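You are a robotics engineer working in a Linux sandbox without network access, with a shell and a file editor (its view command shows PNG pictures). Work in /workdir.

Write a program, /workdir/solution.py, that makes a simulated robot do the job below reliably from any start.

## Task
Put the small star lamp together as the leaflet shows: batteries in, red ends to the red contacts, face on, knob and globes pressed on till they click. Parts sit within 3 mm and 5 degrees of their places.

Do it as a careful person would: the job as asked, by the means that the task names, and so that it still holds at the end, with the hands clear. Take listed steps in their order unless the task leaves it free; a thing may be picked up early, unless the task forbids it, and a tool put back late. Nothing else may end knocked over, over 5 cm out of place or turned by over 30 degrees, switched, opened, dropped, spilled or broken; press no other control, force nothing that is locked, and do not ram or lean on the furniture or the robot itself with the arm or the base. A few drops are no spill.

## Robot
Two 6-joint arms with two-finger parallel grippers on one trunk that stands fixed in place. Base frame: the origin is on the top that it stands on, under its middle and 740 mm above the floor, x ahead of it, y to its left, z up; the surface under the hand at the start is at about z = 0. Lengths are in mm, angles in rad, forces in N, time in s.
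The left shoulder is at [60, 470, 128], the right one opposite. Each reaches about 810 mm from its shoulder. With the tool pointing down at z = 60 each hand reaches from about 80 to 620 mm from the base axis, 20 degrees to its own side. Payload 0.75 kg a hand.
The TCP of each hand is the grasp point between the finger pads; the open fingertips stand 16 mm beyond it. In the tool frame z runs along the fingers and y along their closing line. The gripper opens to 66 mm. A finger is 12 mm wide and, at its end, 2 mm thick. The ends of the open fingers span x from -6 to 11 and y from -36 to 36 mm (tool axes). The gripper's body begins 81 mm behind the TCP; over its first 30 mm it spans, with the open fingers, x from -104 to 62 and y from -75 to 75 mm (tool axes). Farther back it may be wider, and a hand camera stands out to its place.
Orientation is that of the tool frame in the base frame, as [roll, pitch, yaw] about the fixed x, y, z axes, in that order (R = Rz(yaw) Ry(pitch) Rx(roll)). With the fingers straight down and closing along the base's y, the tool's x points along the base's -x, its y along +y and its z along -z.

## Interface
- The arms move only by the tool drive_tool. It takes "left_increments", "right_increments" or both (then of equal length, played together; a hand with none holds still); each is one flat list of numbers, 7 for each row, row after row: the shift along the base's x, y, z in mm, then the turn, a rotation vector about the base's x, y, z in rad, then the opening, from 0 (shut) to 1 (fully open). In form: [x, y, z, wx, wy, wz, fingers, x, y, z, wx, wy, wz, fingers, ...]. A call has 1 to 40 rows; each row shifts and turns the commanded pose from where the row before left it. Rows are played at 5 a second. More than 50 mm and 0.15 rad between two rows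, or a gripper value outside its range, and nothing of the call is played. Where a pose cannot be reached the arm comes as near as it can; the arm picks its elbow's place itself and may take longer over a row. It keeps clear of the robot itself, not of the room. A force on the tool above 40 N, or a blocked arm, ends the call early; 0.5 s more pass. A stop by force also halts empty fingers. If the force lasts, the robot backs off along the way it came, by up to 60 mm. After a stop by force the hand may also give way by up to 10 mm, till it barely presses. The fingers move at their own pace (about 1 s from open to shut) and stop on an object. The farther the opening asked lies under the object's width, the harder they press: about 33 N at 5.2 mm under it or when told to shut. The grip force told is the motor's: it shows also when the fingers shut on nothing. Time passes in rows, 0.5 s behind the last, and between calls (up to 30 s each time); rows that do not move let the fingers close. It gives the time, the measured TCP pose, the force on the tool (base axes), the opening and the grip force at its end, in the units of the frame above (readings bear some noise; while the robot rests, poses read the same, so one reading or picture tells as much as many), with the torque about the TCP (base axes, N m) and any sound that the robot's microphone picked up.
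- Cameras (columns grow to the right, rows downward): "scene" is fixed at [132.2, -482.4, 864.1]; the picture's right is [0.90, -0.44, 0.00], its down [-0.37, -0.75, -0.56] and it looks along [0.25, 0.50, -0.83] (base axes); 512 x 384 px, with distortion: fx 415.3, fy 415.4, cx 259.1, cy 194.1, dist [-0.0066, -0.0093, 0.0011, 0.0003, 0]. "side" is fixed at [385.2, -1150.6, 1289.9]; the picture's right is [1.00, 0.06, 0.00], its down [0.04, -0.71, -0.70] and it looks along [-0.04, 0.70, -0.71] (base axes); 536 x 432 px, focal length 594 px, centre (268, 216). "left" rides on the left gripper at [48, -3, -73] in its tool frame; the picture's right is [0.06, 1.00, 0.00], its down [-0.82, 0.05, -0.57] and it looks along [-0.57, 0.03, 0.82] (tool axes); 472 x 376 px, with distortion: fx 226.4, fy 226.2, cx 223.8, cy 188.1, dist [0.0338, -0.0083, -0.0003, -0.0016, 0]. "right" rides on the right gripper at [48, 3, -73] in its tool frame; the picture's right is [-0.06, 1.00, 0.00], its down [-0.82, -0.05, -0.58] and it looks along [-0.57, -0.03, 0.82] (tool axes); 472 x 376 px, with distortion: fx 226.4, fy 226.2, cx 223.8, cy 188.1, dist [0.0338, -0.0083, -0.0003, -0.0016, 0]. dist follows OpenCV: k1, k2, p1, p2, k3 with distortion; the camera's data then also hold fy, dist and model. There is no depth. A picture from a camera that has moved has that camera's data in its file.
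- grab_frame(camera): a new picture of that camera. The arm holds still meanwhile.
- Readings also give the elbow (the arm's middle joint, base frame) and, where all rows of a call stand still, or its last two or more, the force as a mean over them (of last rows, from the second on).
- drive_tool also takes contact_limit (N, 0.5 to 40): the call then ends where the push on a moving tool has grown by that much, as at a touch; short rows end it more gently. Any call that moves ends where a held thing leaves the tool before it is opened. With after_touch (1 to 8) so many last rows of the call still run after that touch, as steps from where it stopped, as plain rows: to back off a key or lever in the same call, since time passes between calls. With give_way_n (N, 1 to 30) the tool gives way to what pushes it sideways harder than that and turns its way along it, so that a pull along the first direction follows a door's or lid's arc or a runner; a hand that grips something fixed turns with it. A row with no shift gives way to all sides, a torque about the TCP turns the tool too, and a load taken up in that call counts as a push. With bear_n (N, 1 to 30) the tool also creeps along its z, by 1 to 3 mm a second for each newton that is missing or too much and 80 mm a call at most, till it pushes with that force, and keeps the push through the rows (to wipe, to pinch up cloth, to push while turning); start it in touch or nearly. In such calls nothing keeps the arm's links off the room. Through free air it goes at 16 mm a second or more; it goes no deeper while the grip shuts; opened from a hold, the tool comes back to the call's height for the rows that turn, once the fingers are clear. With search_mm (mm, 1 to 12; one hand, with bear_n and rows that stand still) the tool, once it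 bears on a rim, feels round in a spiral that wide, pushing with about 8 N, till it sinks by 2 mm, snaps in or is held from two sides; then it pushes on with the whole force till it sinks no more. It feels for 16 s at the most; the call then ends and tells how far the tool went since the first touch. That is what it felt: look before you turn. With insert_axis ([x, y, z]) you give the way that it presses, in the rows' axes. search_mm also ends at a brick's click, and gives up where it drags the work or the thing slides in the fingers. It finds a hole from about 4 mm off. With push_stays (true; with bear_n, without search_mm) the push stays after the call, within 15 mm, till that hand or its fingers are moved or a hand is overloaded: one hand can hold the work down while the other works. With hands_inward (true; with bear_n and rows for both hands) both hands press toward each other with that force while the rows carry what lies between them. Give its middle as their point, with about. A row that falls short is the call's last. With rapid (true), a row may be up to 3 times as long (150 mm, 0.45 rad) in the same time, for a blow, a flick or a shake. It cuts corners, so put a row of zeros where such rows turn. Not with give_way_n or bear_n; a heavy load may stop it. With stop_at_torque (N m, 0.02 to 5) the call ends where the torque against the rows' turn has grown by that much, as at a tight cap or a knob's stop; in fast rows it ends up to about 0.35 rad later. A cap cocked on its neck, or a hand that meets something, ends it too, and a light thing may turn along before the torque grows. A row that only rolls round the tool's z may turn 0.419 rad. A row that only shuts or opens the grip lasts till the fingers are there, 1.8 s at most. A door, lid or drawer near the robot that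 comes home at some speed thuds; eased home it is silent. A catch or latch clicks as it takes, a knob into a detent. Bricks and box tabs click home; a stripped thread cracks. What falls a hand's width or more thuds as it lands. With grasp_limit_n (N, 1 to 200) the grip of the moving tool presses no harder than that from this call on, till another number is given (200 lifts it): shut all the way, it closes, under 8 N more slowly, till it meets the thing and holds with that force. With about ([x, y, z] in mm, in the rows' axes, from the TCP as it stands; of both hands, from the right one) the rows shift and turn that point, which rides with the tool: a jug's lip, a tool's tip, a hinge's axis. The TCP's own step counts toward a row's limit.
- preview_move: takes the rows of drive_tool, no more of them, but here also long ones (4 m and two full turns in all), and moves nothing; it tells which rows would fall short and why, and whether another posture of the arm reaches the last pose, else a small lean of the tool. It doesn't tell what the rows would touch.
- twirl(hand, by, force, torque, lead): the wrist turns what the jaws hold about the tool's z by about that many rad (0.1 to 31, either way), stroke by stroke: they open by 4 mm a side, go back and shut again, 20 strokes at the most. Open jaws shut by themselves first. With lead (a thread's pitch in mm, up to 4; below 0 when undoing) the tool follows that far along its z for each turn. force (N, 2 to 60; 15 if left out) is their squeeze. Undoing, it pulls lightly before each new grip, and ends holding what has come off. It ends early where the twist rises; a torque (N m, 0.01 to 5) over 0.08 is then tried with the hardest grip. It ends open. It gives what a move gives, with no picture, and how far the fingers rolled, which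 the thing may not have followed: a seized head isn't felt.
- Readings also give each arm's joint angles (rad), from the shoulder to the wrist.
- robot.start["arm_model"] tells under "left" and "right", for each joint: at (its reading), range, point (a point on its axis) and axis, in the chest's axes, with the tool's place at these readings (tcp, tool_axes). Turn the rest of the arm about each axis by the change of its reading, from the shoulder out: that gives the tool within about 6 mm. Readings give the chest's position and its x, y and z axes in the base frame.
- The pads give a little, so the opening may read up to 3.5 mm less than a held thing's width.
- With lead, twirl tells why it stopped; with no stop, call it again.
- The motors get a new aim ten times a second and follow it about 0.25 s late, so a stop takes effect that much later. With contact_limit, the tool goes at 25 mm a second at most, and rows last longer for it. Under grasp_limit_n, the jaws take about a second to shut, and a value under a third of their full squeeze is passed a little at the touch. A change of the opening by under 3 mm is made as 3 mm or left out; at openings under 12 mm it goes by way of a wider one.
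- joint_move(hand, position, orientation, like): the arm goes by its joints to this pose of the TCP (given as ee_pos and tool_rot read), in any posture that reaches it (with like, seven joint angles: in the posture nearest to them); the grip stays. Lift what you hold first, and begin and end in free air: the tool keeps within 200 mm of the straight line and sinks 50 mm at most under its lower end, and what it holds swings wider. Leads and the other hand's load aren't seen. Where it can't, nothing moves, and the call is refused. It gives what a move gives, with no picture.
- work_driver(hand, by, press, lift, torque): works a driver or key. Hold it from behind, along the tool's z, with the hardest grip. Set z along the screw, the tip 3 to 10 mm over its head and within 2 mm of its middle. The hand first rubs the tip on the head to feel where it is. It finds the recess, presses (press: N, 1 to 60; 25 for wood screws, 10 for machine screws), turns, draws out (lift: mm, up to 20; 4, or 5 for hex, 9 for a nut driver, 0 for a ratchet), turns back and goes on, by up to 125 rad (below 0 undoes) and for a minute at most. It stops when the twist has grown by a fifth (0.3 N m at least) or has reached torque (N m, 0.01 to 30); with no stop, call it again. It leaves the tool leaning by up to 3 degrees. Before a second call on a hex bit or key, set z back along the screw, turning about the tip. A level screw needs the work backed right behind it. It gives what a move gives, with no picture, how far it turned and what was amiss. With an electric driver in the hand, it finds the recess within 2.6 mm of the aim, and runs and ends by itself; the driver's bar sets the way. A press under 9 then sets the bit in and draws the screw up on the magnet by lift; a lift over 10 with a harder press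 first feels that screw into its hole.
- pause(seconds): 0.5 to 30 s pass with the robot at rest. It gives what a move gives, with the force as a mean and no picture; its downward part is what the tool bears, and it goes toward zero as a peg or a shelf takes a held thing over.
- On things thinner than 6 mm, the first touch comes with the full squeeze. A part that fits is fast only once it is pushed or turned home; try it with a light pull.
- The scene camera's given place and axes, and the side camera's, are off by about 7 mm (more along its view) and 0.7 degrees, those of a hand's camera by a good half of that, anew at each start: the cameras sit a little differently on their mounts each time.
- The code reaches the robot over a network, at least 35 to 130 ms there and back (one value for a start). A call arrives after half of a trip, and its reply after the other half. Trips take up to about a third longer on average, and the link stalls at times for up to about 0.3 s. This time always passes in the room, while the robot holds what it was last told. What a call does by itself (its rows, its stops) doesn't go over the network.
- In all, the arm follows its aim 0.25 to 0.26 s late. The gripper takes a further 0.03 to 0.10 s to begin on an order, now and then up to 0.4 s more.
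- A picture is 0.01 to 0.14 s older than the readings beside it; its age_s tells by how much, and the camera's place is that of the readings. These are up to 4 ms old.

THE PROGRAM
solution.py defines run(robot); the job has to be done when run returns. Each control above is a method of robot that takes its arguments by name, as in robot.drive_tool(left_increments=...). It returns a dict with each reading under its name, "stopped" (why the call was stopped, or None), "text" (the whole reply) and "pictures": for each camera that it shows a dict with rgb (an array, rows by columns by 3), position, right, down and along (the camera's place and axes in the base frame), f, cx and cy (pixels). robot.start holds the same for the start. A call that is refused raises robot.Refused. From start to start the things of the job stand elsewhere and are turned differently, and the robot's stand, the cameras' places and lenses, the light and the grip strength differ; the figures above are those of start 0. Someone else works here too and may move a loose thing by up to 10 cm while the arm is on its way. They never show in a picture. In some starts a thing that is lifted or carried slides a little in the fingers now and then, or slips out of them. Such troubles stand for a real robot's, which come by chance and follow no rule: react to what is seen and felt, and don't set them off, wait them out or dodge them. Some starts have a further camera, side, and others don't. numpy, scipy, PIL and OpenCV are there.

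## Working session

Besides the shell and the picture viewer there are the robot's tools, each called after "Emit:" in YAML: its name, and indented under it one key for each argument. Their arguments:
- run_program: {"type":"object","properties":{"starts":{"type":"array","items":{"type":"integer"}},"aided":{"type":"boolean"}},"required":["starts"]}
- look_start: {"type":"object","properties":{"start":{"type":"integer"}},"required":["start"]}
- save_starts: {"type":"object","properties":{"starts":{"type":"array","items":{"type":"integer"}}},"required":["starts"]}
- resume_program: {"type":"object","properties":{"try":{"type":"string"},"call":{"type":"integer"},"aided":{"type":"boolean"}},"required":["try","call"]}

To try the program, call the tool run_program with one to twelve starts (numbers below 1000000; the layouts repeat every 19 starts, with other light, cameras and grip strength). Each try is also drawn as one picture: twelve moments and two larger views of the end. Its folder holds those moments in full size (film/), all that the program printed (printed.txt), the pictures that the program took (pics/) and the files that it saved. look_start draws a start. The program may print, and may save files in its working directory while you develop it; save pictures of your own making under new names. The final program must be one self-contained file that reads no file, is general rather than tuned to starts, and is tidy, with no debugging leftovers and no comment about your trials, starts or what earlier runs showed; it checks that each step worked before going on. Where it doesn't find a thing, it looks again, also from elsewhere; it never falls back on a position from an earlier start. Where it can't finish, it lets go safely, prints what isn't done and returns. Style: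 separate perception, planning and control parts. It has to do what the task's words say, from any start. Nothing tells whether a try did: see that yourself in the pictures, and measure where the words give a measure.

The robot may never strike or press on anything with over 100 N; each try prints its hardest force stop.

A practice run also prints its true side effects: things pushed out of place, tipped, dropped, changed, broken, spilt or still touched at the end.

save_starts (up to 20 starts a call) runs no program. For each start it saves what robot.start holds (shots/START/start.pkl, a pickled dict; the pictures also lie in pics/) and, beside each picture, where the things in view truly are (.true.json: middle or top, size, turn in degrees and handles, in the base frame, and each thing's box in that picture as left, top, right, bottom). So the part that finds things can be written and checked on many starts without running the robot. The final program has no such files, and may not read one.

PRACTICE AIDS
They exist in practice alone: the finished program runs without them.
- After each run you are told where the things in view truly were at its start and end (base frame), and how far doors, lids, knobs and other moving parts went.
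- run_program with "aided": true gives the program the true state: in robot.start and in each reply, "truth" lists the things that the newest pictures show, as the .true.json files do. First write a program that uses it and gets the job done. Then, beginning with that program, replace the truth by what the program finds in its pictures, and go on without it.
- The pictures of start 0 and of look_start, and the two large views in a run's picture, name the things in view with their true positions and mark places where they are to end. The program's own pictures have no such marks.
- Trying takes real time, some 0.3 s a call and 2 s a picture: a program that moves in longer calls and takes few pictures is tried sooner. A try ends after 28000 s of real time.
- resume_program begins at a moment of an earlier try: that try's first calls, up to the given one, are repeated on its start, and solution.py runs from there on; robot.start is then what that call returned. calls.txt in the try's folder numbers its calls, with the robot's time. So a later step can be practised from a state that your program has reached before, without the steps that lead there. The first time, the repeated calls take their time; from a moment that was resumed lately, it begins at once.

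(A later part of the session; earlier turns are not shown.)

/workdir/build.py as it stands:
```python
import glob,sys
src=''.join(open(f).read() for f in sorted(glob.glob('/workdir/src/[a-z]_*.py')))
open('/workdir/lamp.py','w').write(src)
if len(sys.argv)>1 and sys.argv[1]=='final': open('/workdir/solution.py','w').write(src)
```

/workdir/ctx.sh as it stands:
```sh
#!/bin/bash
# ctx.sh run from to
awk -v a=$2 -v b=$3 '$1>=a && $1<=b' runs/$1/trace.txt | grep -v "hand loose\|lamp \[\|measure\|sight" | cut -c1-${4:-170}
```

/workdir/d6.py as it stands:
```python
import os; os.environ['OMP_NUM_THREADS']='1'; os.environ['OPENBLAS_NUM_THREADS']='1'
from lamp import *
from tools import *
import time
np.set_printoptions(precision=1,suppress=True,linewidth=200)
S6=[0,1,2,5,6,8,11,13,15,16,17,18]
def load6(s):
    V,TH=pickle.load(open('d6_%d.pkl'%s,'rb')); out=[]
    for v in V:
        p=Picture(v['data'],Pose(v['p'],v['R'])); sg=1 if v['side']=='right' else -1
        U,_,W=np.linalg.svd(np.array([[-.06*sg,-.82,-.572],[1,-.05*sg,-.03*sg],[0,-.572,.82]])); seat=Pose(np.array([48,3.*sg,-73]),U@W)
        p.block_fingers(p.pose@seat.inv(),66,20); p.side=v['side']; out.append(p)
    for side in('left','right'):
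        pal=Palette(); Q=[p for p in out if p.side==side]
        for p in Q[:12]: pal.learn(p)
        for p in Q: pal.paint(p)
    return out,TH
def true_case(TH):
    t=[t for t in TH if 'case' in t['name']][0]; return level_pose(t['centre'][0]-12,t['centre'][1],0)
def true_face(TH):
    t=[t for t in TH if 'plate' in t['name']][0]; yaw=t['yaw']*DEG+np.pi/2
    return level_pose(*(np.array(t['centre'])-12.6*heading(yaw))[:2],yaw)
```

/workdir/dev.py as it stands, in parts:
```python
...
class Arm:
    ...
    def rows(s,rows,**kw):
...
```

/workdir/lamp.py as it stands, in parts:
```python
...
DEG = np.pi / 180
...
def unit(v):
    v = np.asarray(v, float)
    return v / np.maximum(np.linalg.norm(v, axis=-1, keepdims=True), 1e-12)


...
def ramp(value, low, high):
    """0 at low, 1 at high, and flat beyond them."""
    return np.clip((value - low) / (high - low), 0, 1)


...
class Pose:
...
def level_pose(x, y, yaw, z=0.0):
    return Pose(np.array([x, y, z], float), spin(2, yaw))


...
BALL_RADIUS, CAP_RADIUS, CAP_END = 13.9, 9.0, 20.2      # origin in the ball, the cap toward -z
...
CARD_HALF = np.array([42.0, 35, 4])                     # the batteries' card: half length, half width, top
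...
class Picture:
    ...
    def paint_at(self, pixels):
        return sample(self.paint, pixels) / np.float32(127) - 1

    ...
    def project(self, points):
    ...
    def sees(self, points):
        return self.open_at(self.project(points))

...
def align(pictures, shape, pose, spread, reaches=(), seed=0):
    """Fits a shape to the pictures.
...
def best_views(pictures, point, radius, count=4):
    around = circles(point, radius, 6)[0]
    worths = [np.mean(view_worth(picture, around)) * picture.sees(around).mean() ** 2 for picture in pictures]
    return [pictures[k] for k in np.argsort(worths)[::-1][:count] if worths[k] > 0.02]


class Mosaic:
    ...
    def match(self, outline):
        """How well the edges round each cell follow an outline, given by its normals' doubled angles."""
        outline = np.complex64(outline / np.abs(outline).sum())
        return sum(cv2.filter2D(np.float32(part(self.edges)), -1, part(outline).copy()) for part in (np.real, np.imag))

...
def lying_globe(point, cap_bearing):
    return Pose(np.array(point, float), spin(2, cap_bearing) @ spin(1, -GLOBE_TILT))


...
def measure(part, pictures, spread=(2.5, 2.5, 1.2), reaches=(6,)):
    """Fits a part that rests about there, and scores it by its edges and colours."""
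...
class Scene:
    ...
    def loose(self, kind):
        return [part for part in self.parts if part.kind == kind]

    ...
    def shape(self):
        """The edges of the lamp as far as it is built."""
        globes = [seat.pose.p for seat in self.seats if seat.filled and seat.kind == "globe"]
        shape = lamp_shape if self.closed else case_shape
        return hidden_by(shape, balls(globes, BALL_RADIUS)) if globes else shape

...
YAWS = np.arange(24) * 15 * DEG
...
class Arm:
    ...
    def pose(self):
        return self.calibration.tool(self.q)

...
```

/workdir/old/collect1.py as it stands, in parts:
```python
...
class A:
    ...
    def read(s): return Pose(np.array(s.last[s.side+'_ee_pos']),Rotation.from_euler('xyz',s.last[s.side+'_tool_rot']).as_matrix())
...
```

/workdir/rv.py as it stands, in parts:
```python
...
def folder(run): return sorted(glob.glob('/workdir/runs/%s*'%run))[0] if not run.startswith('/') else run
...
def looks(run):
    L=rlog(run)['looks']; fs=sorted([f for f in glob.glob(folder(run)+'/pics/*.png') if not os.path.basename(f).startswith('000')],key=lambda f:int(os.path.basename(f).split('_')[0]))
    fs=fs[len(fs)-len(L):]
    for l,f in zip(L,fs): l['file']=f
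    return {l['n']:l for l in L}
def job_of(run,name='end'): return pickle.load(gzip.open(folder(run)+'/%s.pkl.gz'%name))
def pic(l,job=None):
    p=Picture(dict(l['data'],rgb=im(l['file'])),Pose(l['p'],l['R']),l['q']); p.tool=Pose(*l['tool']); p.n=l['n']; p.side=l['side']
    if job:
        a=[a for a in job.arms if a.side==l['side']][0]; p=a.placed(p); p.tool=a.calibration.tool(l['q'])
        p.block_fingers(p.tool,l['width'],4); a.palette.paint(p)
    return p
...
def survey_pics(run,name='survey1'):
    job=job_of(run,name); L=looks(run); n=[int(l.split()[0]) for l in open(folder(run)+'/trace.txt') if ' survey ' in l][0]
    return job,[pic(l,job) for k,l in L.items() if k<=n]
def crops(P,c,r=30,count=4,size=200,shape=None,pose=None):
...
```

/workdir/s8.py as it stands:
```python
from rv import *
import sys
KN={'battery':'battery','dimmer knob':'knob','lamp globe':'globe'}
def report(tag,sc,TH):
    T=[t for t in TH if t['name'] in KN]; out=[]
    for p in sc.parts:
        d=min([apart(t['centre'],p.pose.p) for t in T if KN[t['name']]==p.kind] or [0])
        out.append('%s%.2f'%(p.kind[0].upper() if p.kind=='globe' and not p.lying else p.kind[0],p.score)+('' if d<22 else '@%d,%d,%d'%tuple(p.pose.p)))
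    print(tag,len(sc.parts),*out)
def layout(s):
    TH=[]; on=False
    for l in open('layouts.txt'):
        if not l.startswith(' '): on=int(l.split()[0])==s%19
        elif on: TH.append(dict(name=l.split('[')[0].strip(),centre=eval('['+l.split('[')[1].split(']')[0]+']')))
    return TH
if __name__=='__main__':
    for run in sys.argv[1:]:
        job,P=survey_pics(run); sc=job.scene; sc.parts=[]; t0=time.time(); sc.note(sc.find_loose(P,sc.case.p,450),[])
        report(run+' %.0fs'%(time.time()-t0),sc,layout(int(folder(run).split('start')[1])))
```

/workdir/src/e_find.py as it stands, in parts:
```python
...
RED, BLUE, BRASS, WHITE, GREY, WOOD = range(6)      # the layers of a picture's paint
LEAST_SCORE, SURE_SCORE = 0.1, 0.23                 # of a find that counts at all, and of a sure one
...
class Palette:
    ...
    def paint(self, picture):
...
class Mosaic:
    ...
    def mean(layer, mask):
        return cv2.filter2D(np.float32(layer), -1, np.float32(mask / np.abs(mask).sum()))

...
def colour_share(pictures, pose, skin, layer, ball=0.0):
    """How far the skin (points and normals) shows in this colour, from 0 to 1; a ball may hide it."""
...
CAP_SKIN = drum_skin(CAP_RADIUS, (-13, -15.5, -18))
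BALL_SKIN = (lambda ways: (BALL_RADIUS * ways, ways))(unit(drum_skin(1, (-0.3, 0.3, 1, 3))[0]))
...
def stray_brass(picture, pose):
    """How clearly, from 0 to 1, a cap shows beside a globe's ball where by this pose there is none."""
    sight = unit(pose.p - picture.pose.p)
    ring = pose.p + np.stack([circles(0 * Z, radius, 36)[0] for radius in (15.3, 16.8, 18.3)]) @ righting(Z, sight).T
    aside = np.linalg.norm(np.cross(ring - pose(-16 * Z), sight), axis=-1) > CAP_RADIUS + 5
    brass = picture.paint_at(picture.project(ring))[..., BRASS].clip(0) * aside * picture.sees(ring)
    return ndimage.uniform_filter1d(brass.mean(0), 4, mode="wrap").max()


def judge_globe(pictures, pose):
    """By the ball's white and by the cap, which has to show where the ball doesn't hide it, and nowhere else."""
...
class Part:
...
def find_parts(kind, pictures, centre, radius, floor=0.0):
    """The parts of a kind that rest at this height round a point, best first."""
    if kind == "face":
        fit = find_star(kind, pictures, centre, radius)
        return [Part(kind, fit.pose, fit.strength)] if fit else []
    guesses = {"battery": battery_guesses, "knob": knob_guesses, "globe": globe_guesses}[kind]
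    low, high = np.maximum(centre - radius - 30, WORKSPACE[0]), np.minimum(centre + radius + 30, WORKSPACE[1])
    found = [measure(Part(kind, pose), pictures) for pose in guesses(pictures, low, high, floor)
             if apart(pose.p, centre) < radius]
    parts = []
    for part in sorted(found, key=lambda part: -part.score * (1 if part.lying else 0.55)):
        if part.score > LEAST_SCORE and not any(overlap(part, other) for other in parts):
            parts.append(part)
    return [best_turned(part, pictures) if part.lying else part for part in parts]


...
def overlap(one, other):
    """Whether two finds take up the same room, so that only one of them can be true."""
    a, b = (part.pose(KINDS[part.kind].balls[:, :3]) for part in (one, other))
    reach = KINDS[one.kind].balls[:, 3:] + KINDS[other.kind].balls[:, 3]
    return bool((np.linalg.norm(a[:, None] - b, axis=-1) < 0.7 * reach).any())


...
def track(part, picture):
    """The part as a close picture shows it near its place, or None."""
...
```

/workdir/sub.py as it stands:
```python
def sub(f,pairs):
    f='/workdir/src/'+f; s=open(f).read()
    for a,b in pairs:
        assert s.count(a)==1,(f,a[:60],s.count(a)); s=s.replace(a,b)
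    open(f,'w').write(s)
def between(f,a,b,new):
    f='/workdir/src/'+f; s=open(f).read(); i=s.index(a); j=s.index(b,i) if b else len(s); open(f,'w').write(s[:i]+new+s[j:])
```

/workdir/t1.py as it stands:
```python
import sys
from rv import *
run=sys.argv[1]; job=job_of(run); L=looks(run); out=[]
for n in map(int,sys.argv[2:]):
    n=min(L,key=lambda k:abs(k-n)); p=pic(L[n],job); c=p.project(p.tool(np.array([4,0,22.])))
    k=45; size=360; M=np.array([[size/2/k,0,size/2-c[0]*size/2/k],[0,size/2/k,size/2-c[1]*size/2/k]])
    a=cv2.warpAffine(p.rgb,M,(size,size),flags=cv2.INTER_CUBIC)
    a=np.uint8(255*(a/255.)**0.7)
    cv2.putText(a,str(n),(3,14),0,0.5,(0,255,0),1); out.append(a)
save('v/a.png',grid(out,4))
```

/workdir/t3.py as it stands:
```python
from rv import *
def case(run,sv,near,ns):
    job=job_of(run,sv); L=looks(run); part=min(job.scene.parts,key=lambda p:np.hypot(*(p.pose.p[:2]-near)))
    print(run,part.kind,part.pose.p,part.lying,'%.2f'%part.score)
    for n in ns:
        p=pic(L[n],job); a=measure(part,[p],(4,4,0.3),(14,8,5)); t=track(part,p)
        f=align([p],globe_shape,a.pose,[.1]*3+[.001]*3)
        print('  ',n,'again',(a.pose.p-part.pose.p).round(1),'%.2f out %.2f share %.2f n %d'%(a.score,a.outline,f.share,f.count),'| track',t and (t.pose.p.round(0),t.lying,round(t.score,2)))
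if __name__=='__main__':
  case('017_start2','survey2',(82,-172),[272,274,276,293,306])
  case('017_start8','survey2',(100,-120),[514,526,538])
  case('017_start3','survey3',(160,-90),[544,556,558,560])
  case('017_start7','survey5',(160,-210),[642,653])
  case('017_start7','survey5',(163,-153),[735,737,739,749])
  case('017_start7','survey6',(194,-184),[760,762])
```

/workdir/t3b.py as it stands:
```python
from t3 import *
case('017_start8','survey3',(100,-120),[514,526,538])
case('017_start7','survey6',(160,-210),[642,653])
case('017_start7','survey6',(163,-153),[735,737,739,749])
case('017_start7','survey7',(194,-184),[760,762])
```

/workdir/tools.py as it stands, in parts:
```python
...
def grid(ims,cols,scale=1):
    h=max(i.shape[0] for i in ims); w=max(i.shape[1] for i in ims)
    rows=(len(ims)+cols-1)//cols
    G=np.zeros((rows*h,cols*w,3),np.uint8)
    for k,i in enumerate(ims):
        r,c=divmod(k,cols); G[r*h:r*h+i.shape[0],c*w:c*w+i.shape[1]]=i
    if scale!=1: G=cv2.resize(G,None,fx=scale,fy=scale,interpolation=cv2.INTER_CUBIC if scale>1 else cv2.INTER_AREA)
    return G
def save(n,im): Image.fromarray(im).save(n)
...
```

View /workdir/runs/018_start28/film.png

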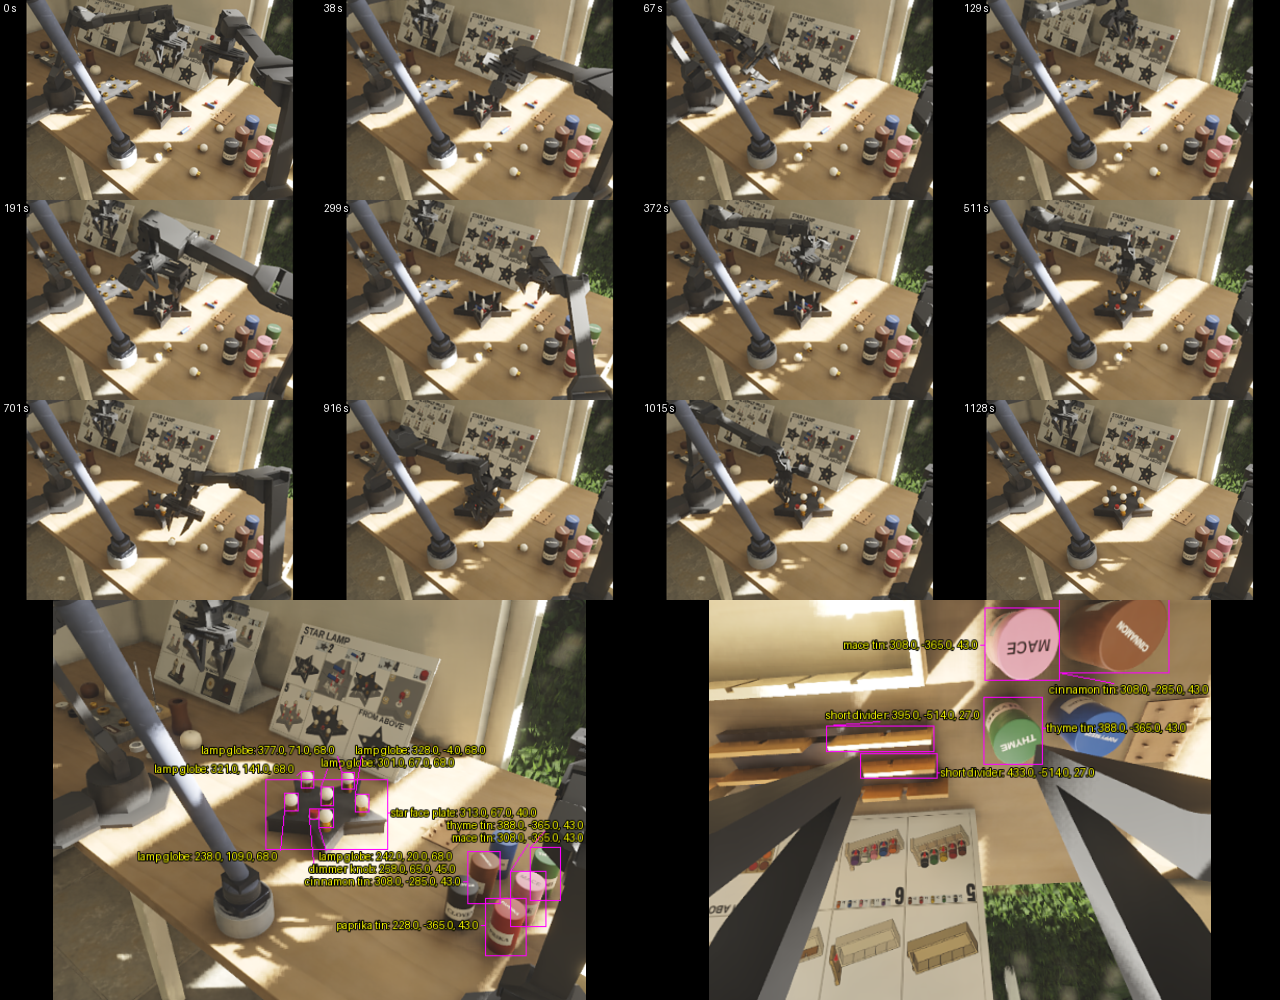

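```bash
cd /workdir && ./ctx.sh 018_start28 500 540; cat > t4.py <<'E'
import sys
from rv import *
# t4.py run x y z n1 n2 ... : crops round a point
run=sys.argv[1]; c=np.array(list(map(float,sys.argv[2:5]))); job=job_of(run); L=looks(run); out=[]
a,b=int(sys.argv[5]),int(sys.argv[6]); r=float(sys.argv[7]) if len(sys.argv)>7 else 35
for n in L:
    if a<=n<=b:
        p=pic(L[n],job); u=p.project(c)
        if not (0<u[0]<472 and 0<u[1]<376): continue
        k=r*p.focal[0]/np.linalg.norm(p.pose.p-c); size=280; M=np.array([[size/2/k,0,size/2-u[0]*size/2/k],[0,size/2/k,size/2-u[1]*size/2/k]])
        im_=cv2.warpAffine(p.rgb,M,(size,size),flags=cv2.INTER_CUBIC); cv2.putText(im_,str(n),(3,14),0,0.5,(0,255,0),1); out.append(im_)
save('v/a.png',grid(out,5))
E
python3 t4.py 018_start28 131 -59 20 525 590
```

```text
503   settle [0.3 0.5 0.2] [ 0.3  0.1 -0.3]
504   fingers 0 25.4
505   hand tight [3.6 0.2 9.9] [-0.1  0.2 -0.2] [ 0. -0.  0.] 0.77
510   settle [ 0.2 -0.5  0.7] [ 0.1 -0.1 -0.1]
514 MOVE g(130,-90,13.9 L 1.00) right -134/35 o42 c2.1 -> put [130.  -60.   20.2] 89/43 c11.7
517   track g(129,-90,13.9 L 0.62) [-0.7  0.1  0. ]
523   settle [ 0.6 -0.5 -0.3] [-0.  -0.1 -0.1]
524   fingers 0 25.9
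525   hand tight [ 3.7  0.1 10.1] [0.2 0.1 0.2] [ 0.  0. -0.] 0.73
532   settle [1.  0.2 0.5] [-0.  -0.2  0. ]
538 MOVE g(131,-59,20.2 1.00) left -45/0 o44 c0.1 -> SEAT [238.5 107.6  71.2] -58/0 c0.1
540   track g(132,-60,13.9 L 0.21) [ 1.8 -0.4 -6.3]
540 >> a globe doesn't lie as it did
```

View /workdir/v/a.png

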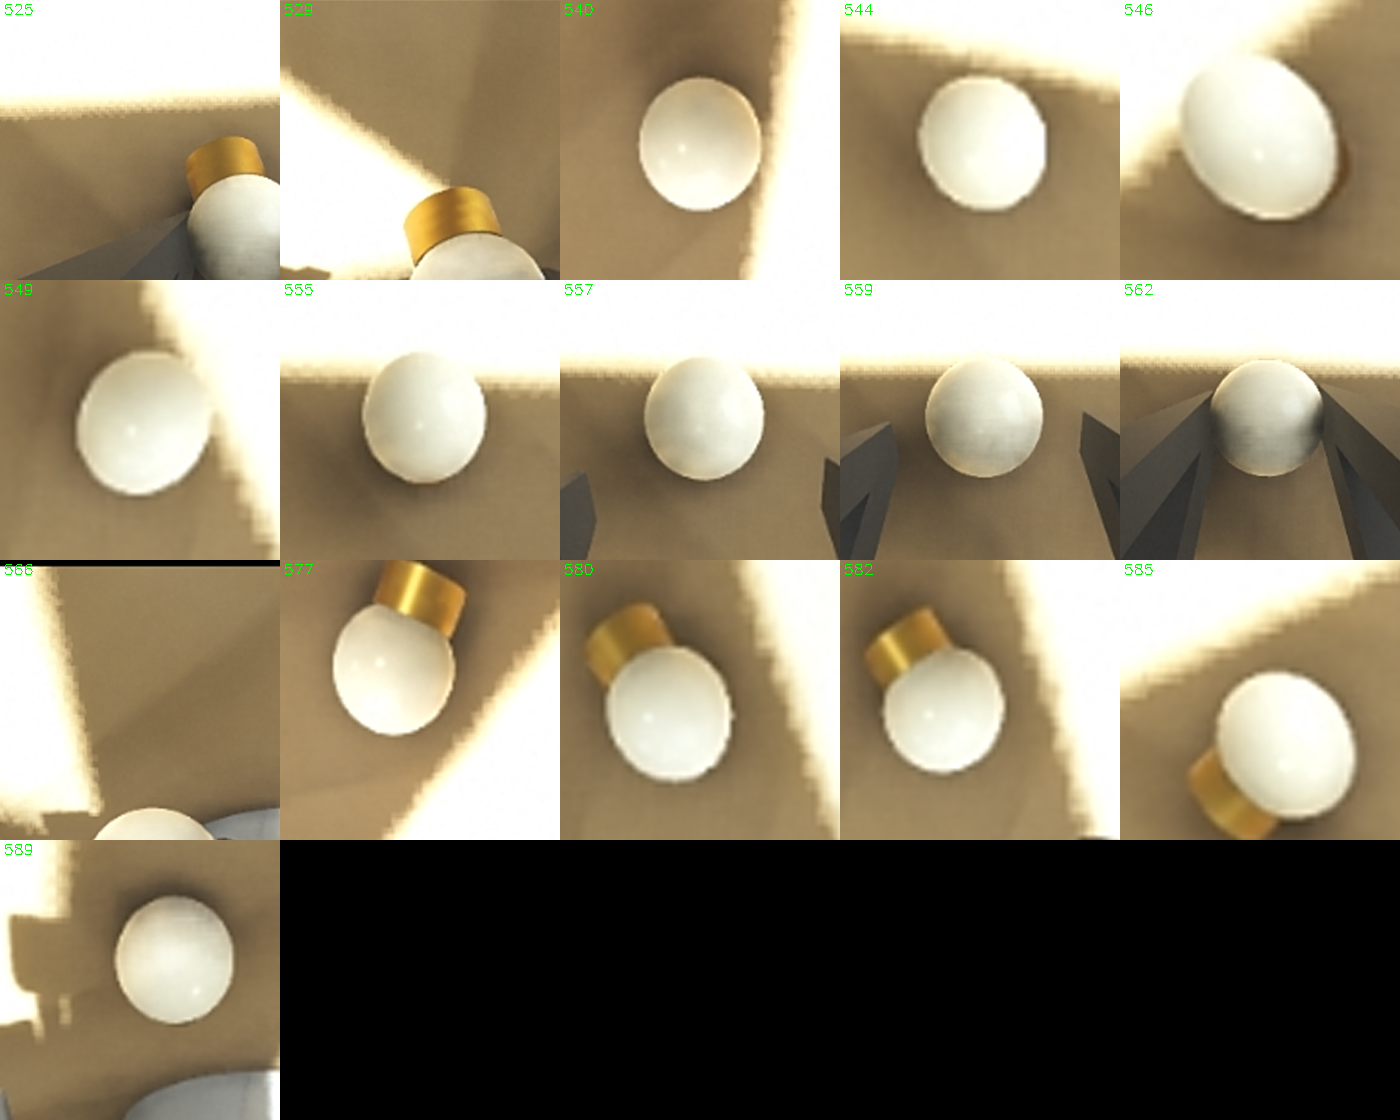

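```bash
cd /workdir && python3 - <<'E'
from sub import *
sub('e_find.py',[
('''    brass = picture.paint_at(picture.project(ring))[..., BRASS].clip(0) * aside * picture.sees(ring)
''','''    paint = picture.paint_at(picture.project(ring)).clip(0)
    brass = paint[..., BRASS] * (1 - paint[..., WHITE]) * aside * picture.sees(ring)      # glare has a yellow fringe
'''),
('''(1 if part.lying else 0.55)):
        if part.score > LEAST_SCORE and not any(overlap(part, other) for other in parts):
''','''(1 if part.lying else 0.75)):
        afloat = part.lying and part.floor > floor + CARD_HALF[2] + 1
        if part.score > LEAST_SCORE and not afloat and not any(overlap(part, other) for other in parts):
'''),
])
E
python3 build.py; cat > t5.py <<'E'
from rv import *
job=job_of('018_start28'); L=looks('018_start28')
P=[pic(L[n],job) for n in L if 541<=n<=549]
print([(p.pose.p,p.lying,p.score) for p in find_parts('globe',P,np.array([131.,-59,0]),60)])
up=Part('globe',level_pose(131,-59,0,20.2))
for n in (540,555,557): 
    p=pic(L[n],job); t=track(up,p); print(n,t.pose.p,t.lying,t.score,stray_brass(p,t.pose))
for n in (577,580,589): 
    p=pic(L[n],job); t=track(Part('globe',level_pose(126,-62,0,20.2)),p); print(n,t.pose.p,t.lying,t.score)
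E
python3 t5.py;  R=$(ls -d runs/01[5-8]*/survey1.pkl.gz | cut -d/ -f2); echo $R | xargs -n 5 -P 2 python3 s8.py 2>&1 | tail -40
```

```text
[(array([131.3, -59.9,  20.2]), np.False_, np.float64(0.47447185205904363)), (array([183.8, -78.3,  13.9]), np.True_, np.float64(0.21084366000243535))]
540 [131.8 -59.8  20.2] False 0.5241667430885044 0.0
555 [131.8 -59.4  20.2] False 0.4876517110429037 0.0
557 [131.6 -59.7  20.2] False 0.46279151880069125 0.0
577 [124.5 -64.   13.9] True 0.5632694767724271
580 [124.5 -64.2  13.9] True 0.6538572679658928
589 [124.1 -64.2  13.9] True 0.5410066245628233
016_start9 21s 10 f0.64 g0.59 g0.53 g0.52 g0.50 g0.46 b0.35 G0.33 b0.30 k0.29
017_start1 20s 10 g0.58 g0.58 f0.56 g0.55 g0.53 g0.53 g0.50 b0.48 b0.39 k0.34
017_start2 21s 10 f0.63 g0.52 g0.48 g0.47 G0.43 b0.37 g0.37 b0.34 k0.32 g0.32
017_start3 21s 10 f0.59 g0.58 g0.56 g0.51 g0.49 g0.48 g0.46 b0.37 b0.37 k0.34
017_start5 16s 10 f0.68 g0.52 g0.49 g0.44 g0.44 g0.39 b0.39 g0.37 b0.34 k0.28
016_start1 21s 10 g0.59 f0.57 g0.56 g0.55 g0.54 g0.53 g0.53 b0.43 k0.37 b0.33
016_start12 26s 10 f0.68 b0.50 g0.50 g0.47 g0.42 g0.41 g0.40 g0.39 b0.34 k0.33
016_start16 24s 10 g0.62 g0.59 f0.56 g0.55 g0.50 b0.49 b0.45 g0.45 g0.39 k0.33
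016_start5 22s 10 f0.69 g0.51 g0.50 g0.49 g0.46 g0.41 b0.37 g0.36 b0.35 k0.27
016_start7 22s 10 f0.60 g0.49 g0.48 g0.46 g0.44 b0.37 g0.35 b0.30 k0.26 g0.24
018_start29 19s 10 f0.65 g0.59 g0.58 g0.48 g0.47 g0.45 G0.43 k0.41 b0.38 b0.28
018_start30 18s 10 f0.61 g0.59 g0.58 g0.57 g0.42 g0.40 b0.38 b0.35 k0.30 g0.24
018_start31 18s 10 f0.64 g0.48 g0.48 b0.44 g0.44 g0.42 g0.40 k0.30 b0.27 g0.20
018_start32 24s 10 f0.58 b0.46 g0.43 g0.43 g0.43 b0.41 g0.40 g0.36 k0.29 g0.28
017_start7 19s 10 f0.63 g0.48 g0.48 g0.47 g0.46 b0.42 g0.35 b0.32 k0.25 g0.22
017_start8 19s 10 f0.63 g0.47 g0.44 g0.41 g0.40 g0.38 b0.37 g0.35 b0.32 k0.20
018_start23 20s 10 g0.63 f0.60 g0.58 g0.54 g0.51 b0.49 b0.40 k0.37 g0.34 g0.28
018_start25 22s 10 g0.58 g0.58 f0.57 g0.56 b0.48 g0.46 g0.40 b0.40 k0.37 g0.37
018_start28 25s 10 f0.65 g0.63 g0.58 g0.55 g0.55 g0.47 k0.41 b0.37 b0.26 g0.24
```

```bash
cd /workdir && cat > t6.py <<'E'
from rv import *
import lamp
out=[]
for run in ('016_start9','018_start29'):
    job,P=survey_pics(run); sc=job.scene
    ps=find_parts('globe',P,sc.case.p,450); u=[p for p in ps if not p.lying][0]; print(run,u.pose.p,u.score,u.outline)
    c=u.pose.p
    best=max((measure(Part('globe',lying_globe(c*[1,1,0]+13.9*Z,y)),P) for y in YAWS),key=lambda p:p.score); print('  lying',best.pose.p,best.score,best.outline)
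    V=best_views(P,c,22); print('  stray',[round(float(stray_brass(p,u.pose)),2) for p in V],[int(np.arccos(unit(p.pose.p-c)[2])/DEG) for p in V])
    f=align(V,ball_shape,u.pose,[3,3,6,.001,.001,.001],(6,)); print('  free ball',f.pose.p,f.share,f.strength)
    out+=crops(P,c,30,4,300,globe_shape,u.pose)
save('v/a.png',grid(out,4))
E
python3 t6.py
```

```text
016_start9 [  70.5 -100.1   20.2] 0.3279121297248505 0.49457835316596027
  lying [ 71.3 -99.3  13.9] 0.2305427552512078 0.5630446087847193
  stray [0.01, 0.0, 0.0, 0.46] [13, 7, 12, 19]
  free ball [ 71.1 -99.3  14.2] 0.8482142857142857 0.5938649303839816
018_start29 [  55.8 -234.7   20.2] 0.4326373418466001 0.6528407809298915
  lying [  55.9 -235.3   13.9] 0.255301717654637 0.6410831712851546
  stray [0.35, 0.04, 0.0, 0.0] [7, 10, 4, 15]
  free ball [  55.8 -235.3   14.9] 0.9196428571428571 0.7192269167739319
```

View /workdir/v/a.png

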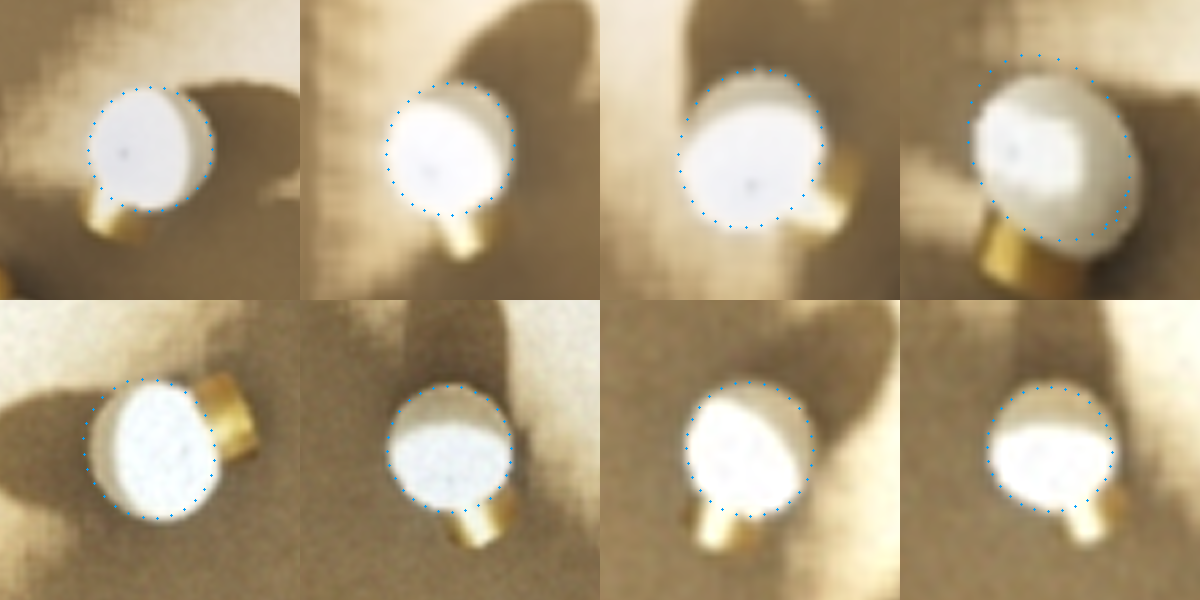

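```bash
cd /workdir && cat > t7.py <<'E'
from rv import *
import sys,re
for run in sys.argv[1:]:
    job=job_of(run); L=looks(run); rows=[]
    lines=open(folder(run)+'/trace.txt').read().split('\n')
    for i,l in enumerate(lines):
        m=re.match(r'(\d+)   track g\((-?\d+),(-?\d+),([\d.]+) (L )?',l)
        if m and '>>' not in lines[i+1]:
            p=pic(L[int(m[1])],job); c=np.array([int(m[2]),int(m[3]),float(m[4])]); lying=bool(m[5])
            c=align([p],ball_shape,Pose(c,np.eye(3)),[3,3,.01,.001,.001,.001],(8,4)).pose.p
            ray=unit(p.pose.p-c); other=c+ray*((20.2 if lying else 13.9)-c[2])/ray[2]
            zs=[align([p],ball_shape,Pose(s,np.eye(3)),[6,6,6,.001,.001,.001],(6,)).pose.p[2] for s in (c,other)]
            rows.append('%s%.0f/%.0f'%('L' if lying else 'U',*zs))
    print(run,'single',*sorted(rows))
    job,P=survey_pics(run); rows=[]
    for part in job.scene.loose('globe'):
        V=best_views(P,part.pose.p,22)
        rows.append('%.0f/%.0f'%tuple(align(V,ball_shape,Pose(part.pose.p*[1,1,0]+z*Z,np.eye(3)),[6,6,6,.001,.001,.001],(6,)).pose.p[2] for z in (13.9,20.2)))
    print(run,'multi',*rows)
E
ls -d runs/018* | cut -d/ -f2 | xargs -n 4 -P 2 python3 t7.py
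```

```text
018_start30 single L13/17 L14/15 L14/15 L14/15 L15/15 L15/16 L15/16 L15/16 L16/17 L16/18 U20/19 U21/20 U22/20 U22/21 U22/21 U22/21 U23/22 U23/22
018_start30 multi 14/14 14/14 13/13 14/14 14/14 14/14
018_start31 single L13/14 L13/14 L13/14 L14/14 L14/14 L14/15 L14/15 L14/15 U19/15 U21/20 U21/20 U21/20 U21/21 U21/21
018_start31 multi 13/13 13/13 13/13 13/13 13/13 13/13
018_start32 single L13/14 L13/14 L14/14 L14/14 L14/14 L15/15 L15/15 L15/16 L15/16 U20/20 U21/20 U21/21 U21/21 U22/21 U22/22
018_start32 multi 14/14 13/13 13/14 14/14 14/15 12/13
018_start23 single L14/14 L14/15 L14/15 L14/15 L14/15 L14/15 L14/17 L15/17 U21/20 U21/20 U21/20 U21/20 U21/20 U22/21
018_start23 multi 13/13 13/13 13/13 13/13 13/13 13/13
018_start25 single L13/14 L14/14 L14/15 L14/15 L14/15 L14/15 L15/15 L17/17 U21/20 U21/20 U21/20 U21/21 U22/21 U22/21 U23/21
018_start25 multi 13/14 13/13 13/13 13/13 14/14 13/13
018_start28 single L13/14 L14/15 L14/15 L14/15 L14/15 L14/15 L15/15 L15/15 L15/15 L15/16 L17/18 L21/21 U21/21 U21/21 U22/21 U22/21 U22/21 U22/21
018_start28 multi 14/15 14/14 14/14 14/14 14/14 15/15
018_start29 single L14/15 L14/15 L14/15 L14/15 L14/16 L15/16 L15/16 L16/16 U21/20 U21/20 U21/20 U21/21 U21/21 U22/21 U22/21
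018_start29 multi 14/14 14/14 13/13 14/14 13/13 15/15
```

```bash
cd /workdir && python3 - <<'E'
from sub import *
between('e_find.py','def judge_globe','@dataclass(eq=False)\nclass Part','''def judge_globe(pictures, pose):
    """By the ball's white and height, and by the cap: it has to show where the ball doesn't hide it, and only there."""
    in_view = max(ramp(unit(picture.pose.p - pose.p) @ pose.R[:, 2], 0.85, 0.55) for picture in pictures)
    brass = colour_share(pictures, pose, CAP_SKIN, BRASS, BALL_RADIUS + 1)
    bare = ramp(np.mean([stray_brass(picture, pose) for picture in pictures]), 0.5, 0.15)
    height = align(pictures, ball_shape, pose, [6, 6, 6, 1e-3, 1e-3, 1e-3], (6,)).pose.p[2]
    return (colour_share(pictures, pose, BALL_SKIN, WHITE) * ramp(abs(height - pose.p[2]), 5.5, 3)
            * (0.7 + in_view * (0.7 * brass - 0.4)) * max(bare, in_view * brass))


''')
E
python3 build.py; python3 t5.py; python3 t3b.py | cut -c1-150; R=$(ls -d runs/01[5-8]*/survey1.pkl.gz | cut -d/ -f2); echo $R | xargs -n 5 -P 2 python3 s8.py 2>&1 | tail -40
```

```text
[(array([131.3, -59.9,  20.2]), np.False_, np.float64(0.47447185205904363)), (array([183.8, -78.3,  13.9]), np.True_, np.float64(0.21084366000243535))]
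540 [131.8 -59.8  20.2] False 0.5241667430885044 0.0
555 [131.8 -59.4  20.2] False 0.4876517110429037 0.0
557 [131.6 -59.7  20.2] False 0.46279151880069125 0.0
577 [124.5 -64.   13.9] True 0.5632694767724271
580 [124.5 -64.2  13.9] True 0.6538572679658928
589 [124.1 -64.2  13.9] True 0.5410066245628233
017_start8 globe [ 101.1 -120.    13.9] True 0.32
   514 again [-0.6 -0.   0. ] 0.24 out 0.47 share 0.75 n 32 | track (array([ 101., -120.,   14.]), np.True_, np.float64(0.24))
   526 again [-0.6 -0.1  0. ] 0.26 out 0.49 share 0.72 n 32 | track (array([ 101., -120.,   14.]), np.True_, np.float64(0.26))
   538 again [-0.2  0.1  0. ] 0.27 out 0.49 share 0.77 n 31 | track (array([ 101., -120.,   14.]), np.True_, np.float64(0.27))
017_start7 globe [ 160.  -210.4   13.9] True 0.59
   642 again [-0.7 -0.4  0. ] 0.23 out 0.60 share 0.89 n 28 | track (array([ 159., -211.,   14.]), np.True_, np.float64(0.23))
   653 again [ 0.5 -0.2  0. ] 0.46 out 0.55 share 0.82 n 55 | track (array([ 161., -211.,   14.]), np.True_, np.float64(0.46))
017_start7 globe [ 163.1 -154.    20.2] False 0.18
   735 again [-0.6  2.   0. ] 0.04 out 0.07 share 0.40 n 10 | track None
   737 again [0.9 1.6 0. ] 0.08 out 0.12 share 0.31 n 13 | track None
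   739 again [1.4 0.8 0. ] 0.07 out 0.12 share 0.45 n 11 | track None
   749 again [ 5.4 -0.6  0. ] 0.04 out 0.06 share 0.27 n 11 | track (array([ 177., -163.,   14.]), np.True_, np.float64(0.12))
017_start7 globe [ 194.4 -185.    20.2] False 0.15
   760 again [0.3 1.5 0. ] 0.06 out 0.09 share 0.30 n 10 | track None
   762 again [ 3.8 -1.8  0. ] 0.04 out 0.06 share 0.09 n 32 | track None
016_start9 22s 10 f0.64 g0.59 g0.53 g0.52 g0.50 g0.46 b0.35 b0.30 k0.29 g0.23
017_start1 25s 10 g0.58 g0.58 f0.56 g0.55 g0.53 g0.53 g0.50 b0.48 b0.39 k0.34
017_start2 23s 10 f0.63 g0.52 g0.48 g0.47 G0.43 b0.37 g0.37 b0.34 k0.32 g0.32
017_start3 20s 10 f0.59 g0.58 g0.56 g0.51 g0.49 g0.48 g0.46 b0.37 b0.37 k0.34
017_start5 18s 10 f0.68 g0.52 g0.49 g0.44 g0.44 g0.39 b0.39 g0.37 b0.34 k0.28
016_start1 24s 10 g0.59 f0.57 g0.56 g0.55 g0.54 g0.53 g0.53 b0.43 k0.37 b0.33
016_start12 25s 10 f0.68 b0.50 g0.50 g0.47 g0.42 g0.41 g0.40 g0.39 b0.34 k0.33
016_start16 28s 10 g0.62 g0.59 f0.56 g0.55 g0.50 b0.49 b0.45 g0.45 g0.39 k0.33
016_start5 25s 10 f0.69 g0.51 g0.50 g0.49 g0.46 g0.41 b0.37 g0.36 b0.35 k0.27
016_start7 20s 10 f0.60 g0.49 g0.48 g0.46 g0.44 b0.37 g0.35 b0.30 k0.26 g0.24
018_start29 24s 10 f0.65 g0.59 g0.58 g0.48 g0.47 g0.45 k0.41 b0.38 b0.28 g0.25
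018_start30 20s 10 f0.61 g0.59 g0.58 g0.57 g0.42 g0.40 b0.38 b0.35 k0.30 g0.24
018_start31 18s 10 f0.64 g0.48 g0.48 b0.44 g0.44 g0.42 g0.40 k0.30 b0.27 g0.20
018_start32 20s 10 f0.58 b0.46 g0.43 g0.43 g0.43 b0.41 g0.40 g0.36 k0.29 g0.28
017_start7 21s 10 f0.63 g0.48 g0.48 g0.47 g0.46 b0.42 g0.35 b0.32 k0.25 g0.22
017_start8 20s 10 f0.63 g0.47 g0.44 g0.41 g0.40 g0.38 b0.37 g0.35 b0.32 k0.20
018_start23 21s 10 g0.63 f0.60 g0.58 g0.54 g0.51 b0.49 b0.40 k0.37 g0.34 g0.28
018_start25 19s 10 g0.58 g0.58 f0.57 g0.56 b0.48 g0.46 g0.40 b0.40 k0.37 g0.37
018_start28 25s 10 f0.65 g0.63 g0.58 g0.55 g0.55 g0.47 k0.41 b0.37 b0.26 g0.24
```

```bash
cd /workdir && for r in 25:503 30:225 30:324 30:423 30:527 30:577; do s=${r%:*}; n=${r#*:}; echo "== $s"; ./ctx.sh 018_start$s $((n-24)) $((n+16)) 200 | grep -v "settle\|fingers 0\|route"; done
```

```text
== 25
485   press above -0.1 False
497   ! drive_tool None snap 
498   press above -1.0 True
501 MOVE g(253,-214,13.9 L 0.23) right 16/42 o42 c6.7 -> put [ 190.  -300.    20.2] 60/34 c16.3
503   track g(253,-214,20.2 0.31) [-0.2 -0.5  6.3]
503 >> a globe doesn't lie as it did
509 survey [ 253.8 -214.6   20.2] 60 g(144,-181,13.9 L 0.56) g(116,-253,13.9 L 0.46) g(252,-214,20.2 0.32)
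511 MOVE g(252,-214,20.2 0.32) right 59/0 o44 c0.0 -> SEAT [ 327.4 -107.5   71.2] 61/0 c0.0
513   track g(252,-214,20.2 0.18) [ 0.1 -0.   0. ]
== 30
221 MOVE k(141,-194,7.0 0.30) right 75/0 o36 c0.0 -> SEAT [258.2 -38.9  45.3] 58/0 c0.0
223   track k(141,-194,7.0 0.38) [-0.2  0.2  0. ]
225   track None 
225 >> a knob doesn't lie as it did
234 survey [ 141.4 -194.8    7. ] 150 g(532,-294,13.9 L 0.59) g(313,-262,13.9 L 0.59) g(250,-310,13.9 L 0.58) g(468,-191,13.9 L 0.40) g(407,-188,13.9 L 0.25) g(285,-203,13.9 L 0.49) k(95,-155,7.0 0.41
236 MOVE k(95,-155,7.0 0.41) right 0/7 o36 c0.4 -> SEAT [258.2 -38.9  45.3] 58/8 c0.6
238   track k(93,-154,7.0 0.42) [-1.2  1.4  0. ]
== 30
300   hand tight [ 3.5  0.1 10.7] [-0.2  0.1 -0. ] [0. 0. 0.] 0.74
312   ! drive_tool None snap 
313   press above -0.8 True
317 MOVE g(250,-310,13.9 L 0.58) right -14/49 o42 c12.1 -> put [ 100.  -120.    20.2] -175/30 c21.4
320   track g(248,-309,13.9 L 0.15) [-2.1  1.5  0. ]
324   track None 
324 >> a globe doesn't lie as it did
334 survey [ 248.6 -309.7   13.9] 150 g(532,-294,13.9 L 0.59) g(468,-191,13.9 L 0.40) g(407,-188,13.9 L 0.25) g(250,-310,13.9 L 0.67) g(285,-203,13.9 L 0.42)
336 MOVE g(532,-294,13.9 L 0.59) right -120/0 o42 c0.2 -> put [ 550.  -360.    13.9] 148/3 c22.4
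339   track g(532,-294,13.9 L 0.50) [-0.1  0.3  0. ]
== 30
400   hand tight [ 3.8  0.3 10.3] [ 0.3  0.3 -0. ] [-0.  0. -0.] 0.59
414   press above 6.4 False
423   press above 6.4 False
423 >> a globe wouldn't go on
== 30
503   hand tight [ 4.3  0.1 10.5] [-0.3  0.1 -0. ] [ 0.  0. -0.] 0.64
515   ! drive_tool None snap 
516   press above -0.9 True
520 MOVE g(250,-310,13.9 L 0.67) right -17/49 o42 c14.3 -> put [ 220.  -240.    20.2] 123/30 c22.8
523   track g(248,-309,13.9 L 0.17) [-2.2  1.4  0. ]
527   track None 
527 >> a globe doesn't lie as it did
537 survey [ 248.6 -309.5   13.9] 150 g(468,-191,13.9 L 0.40) g(407,-188,13.9 L 0.25) g(250,-311,13.9 L 0.68)
539 MOVE g(407,-188,13.9 L 0.25) right -177/27 o42 c7.9 -> put [ 190.  -210.    20.2] 0/49 c19.0
541   track g(407,-187,13.9 L 0.43) [-0.   0.6  0. ]
== 30
563 MOVE g(189,-209,20.2 1.00) right 59/0 o44 c0.0 -> SEAT [ 323.4 -116.1   71.2] 59/0 c0.0
566   track g(190,-209,20.2 0.44) [ 1.2 -0.1  0. ]
573   hand tight [3.  0.  9.9] [-0.  0. -0.] [ 0.  0. -0.] 0.74
577 >> a globe has turned in the fingers
```

```bash
cd /workdir && python3 t4.py 018_start30 249 -310 14 318 324 45 && cp v/a.png v/b.png && grep -E "^(32[0-4]|52[3-7]) " runs/018_start30/trace.txt | cut -c1-120 && python3 rv.py 018_start30 320 322 324 && cp v/a.png v/c.png && python3 t1.py 018_start30 400 405 407 416 573 577 && cp v/a.png v/d.png && python3 t1.py 018_start25 346 350 352 361 && cp v/a.png v/e.png && python3 t1.py 018_start29 383 387 && python3 -c "
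import cv2,numpy as np
ims=[cv2.imread('v/%s.png'%n) for n in 'dea']; w=max(i.shape[1] for i in ims)
a=np.vstack([np.pad(i,((0,0),(0,w-i.shape[1]),(0,0))) for i in ims]); cv2.imwrite('v/a.png',cv2.resize(a,None,fx=0.75,fy=0.75))"
```

```text
320   track g(248,-309,13.9 L 0.15) [-2.1  1.5  0. ]
322   measure g(248,-309,13.9 L 0.10) [ 0.5 -0.2  0. ]
324   measure g(248,-309,13.9 L 0.00) [0. 0. 0.]
324   track None 
324 >> a globe doesn't lie as it did
523   track g(248,-309,13.9 L 0.17) [-2.2  1.4  0. ]
525   measure g(248,-309,13.9 L 0.06) [0.3 0.1 0. ]
527   measure g(248,-309,13.9 L 0.00) [0. 0. 0.]
527   track None 
527 >> a globe doesn't lie as it did
```

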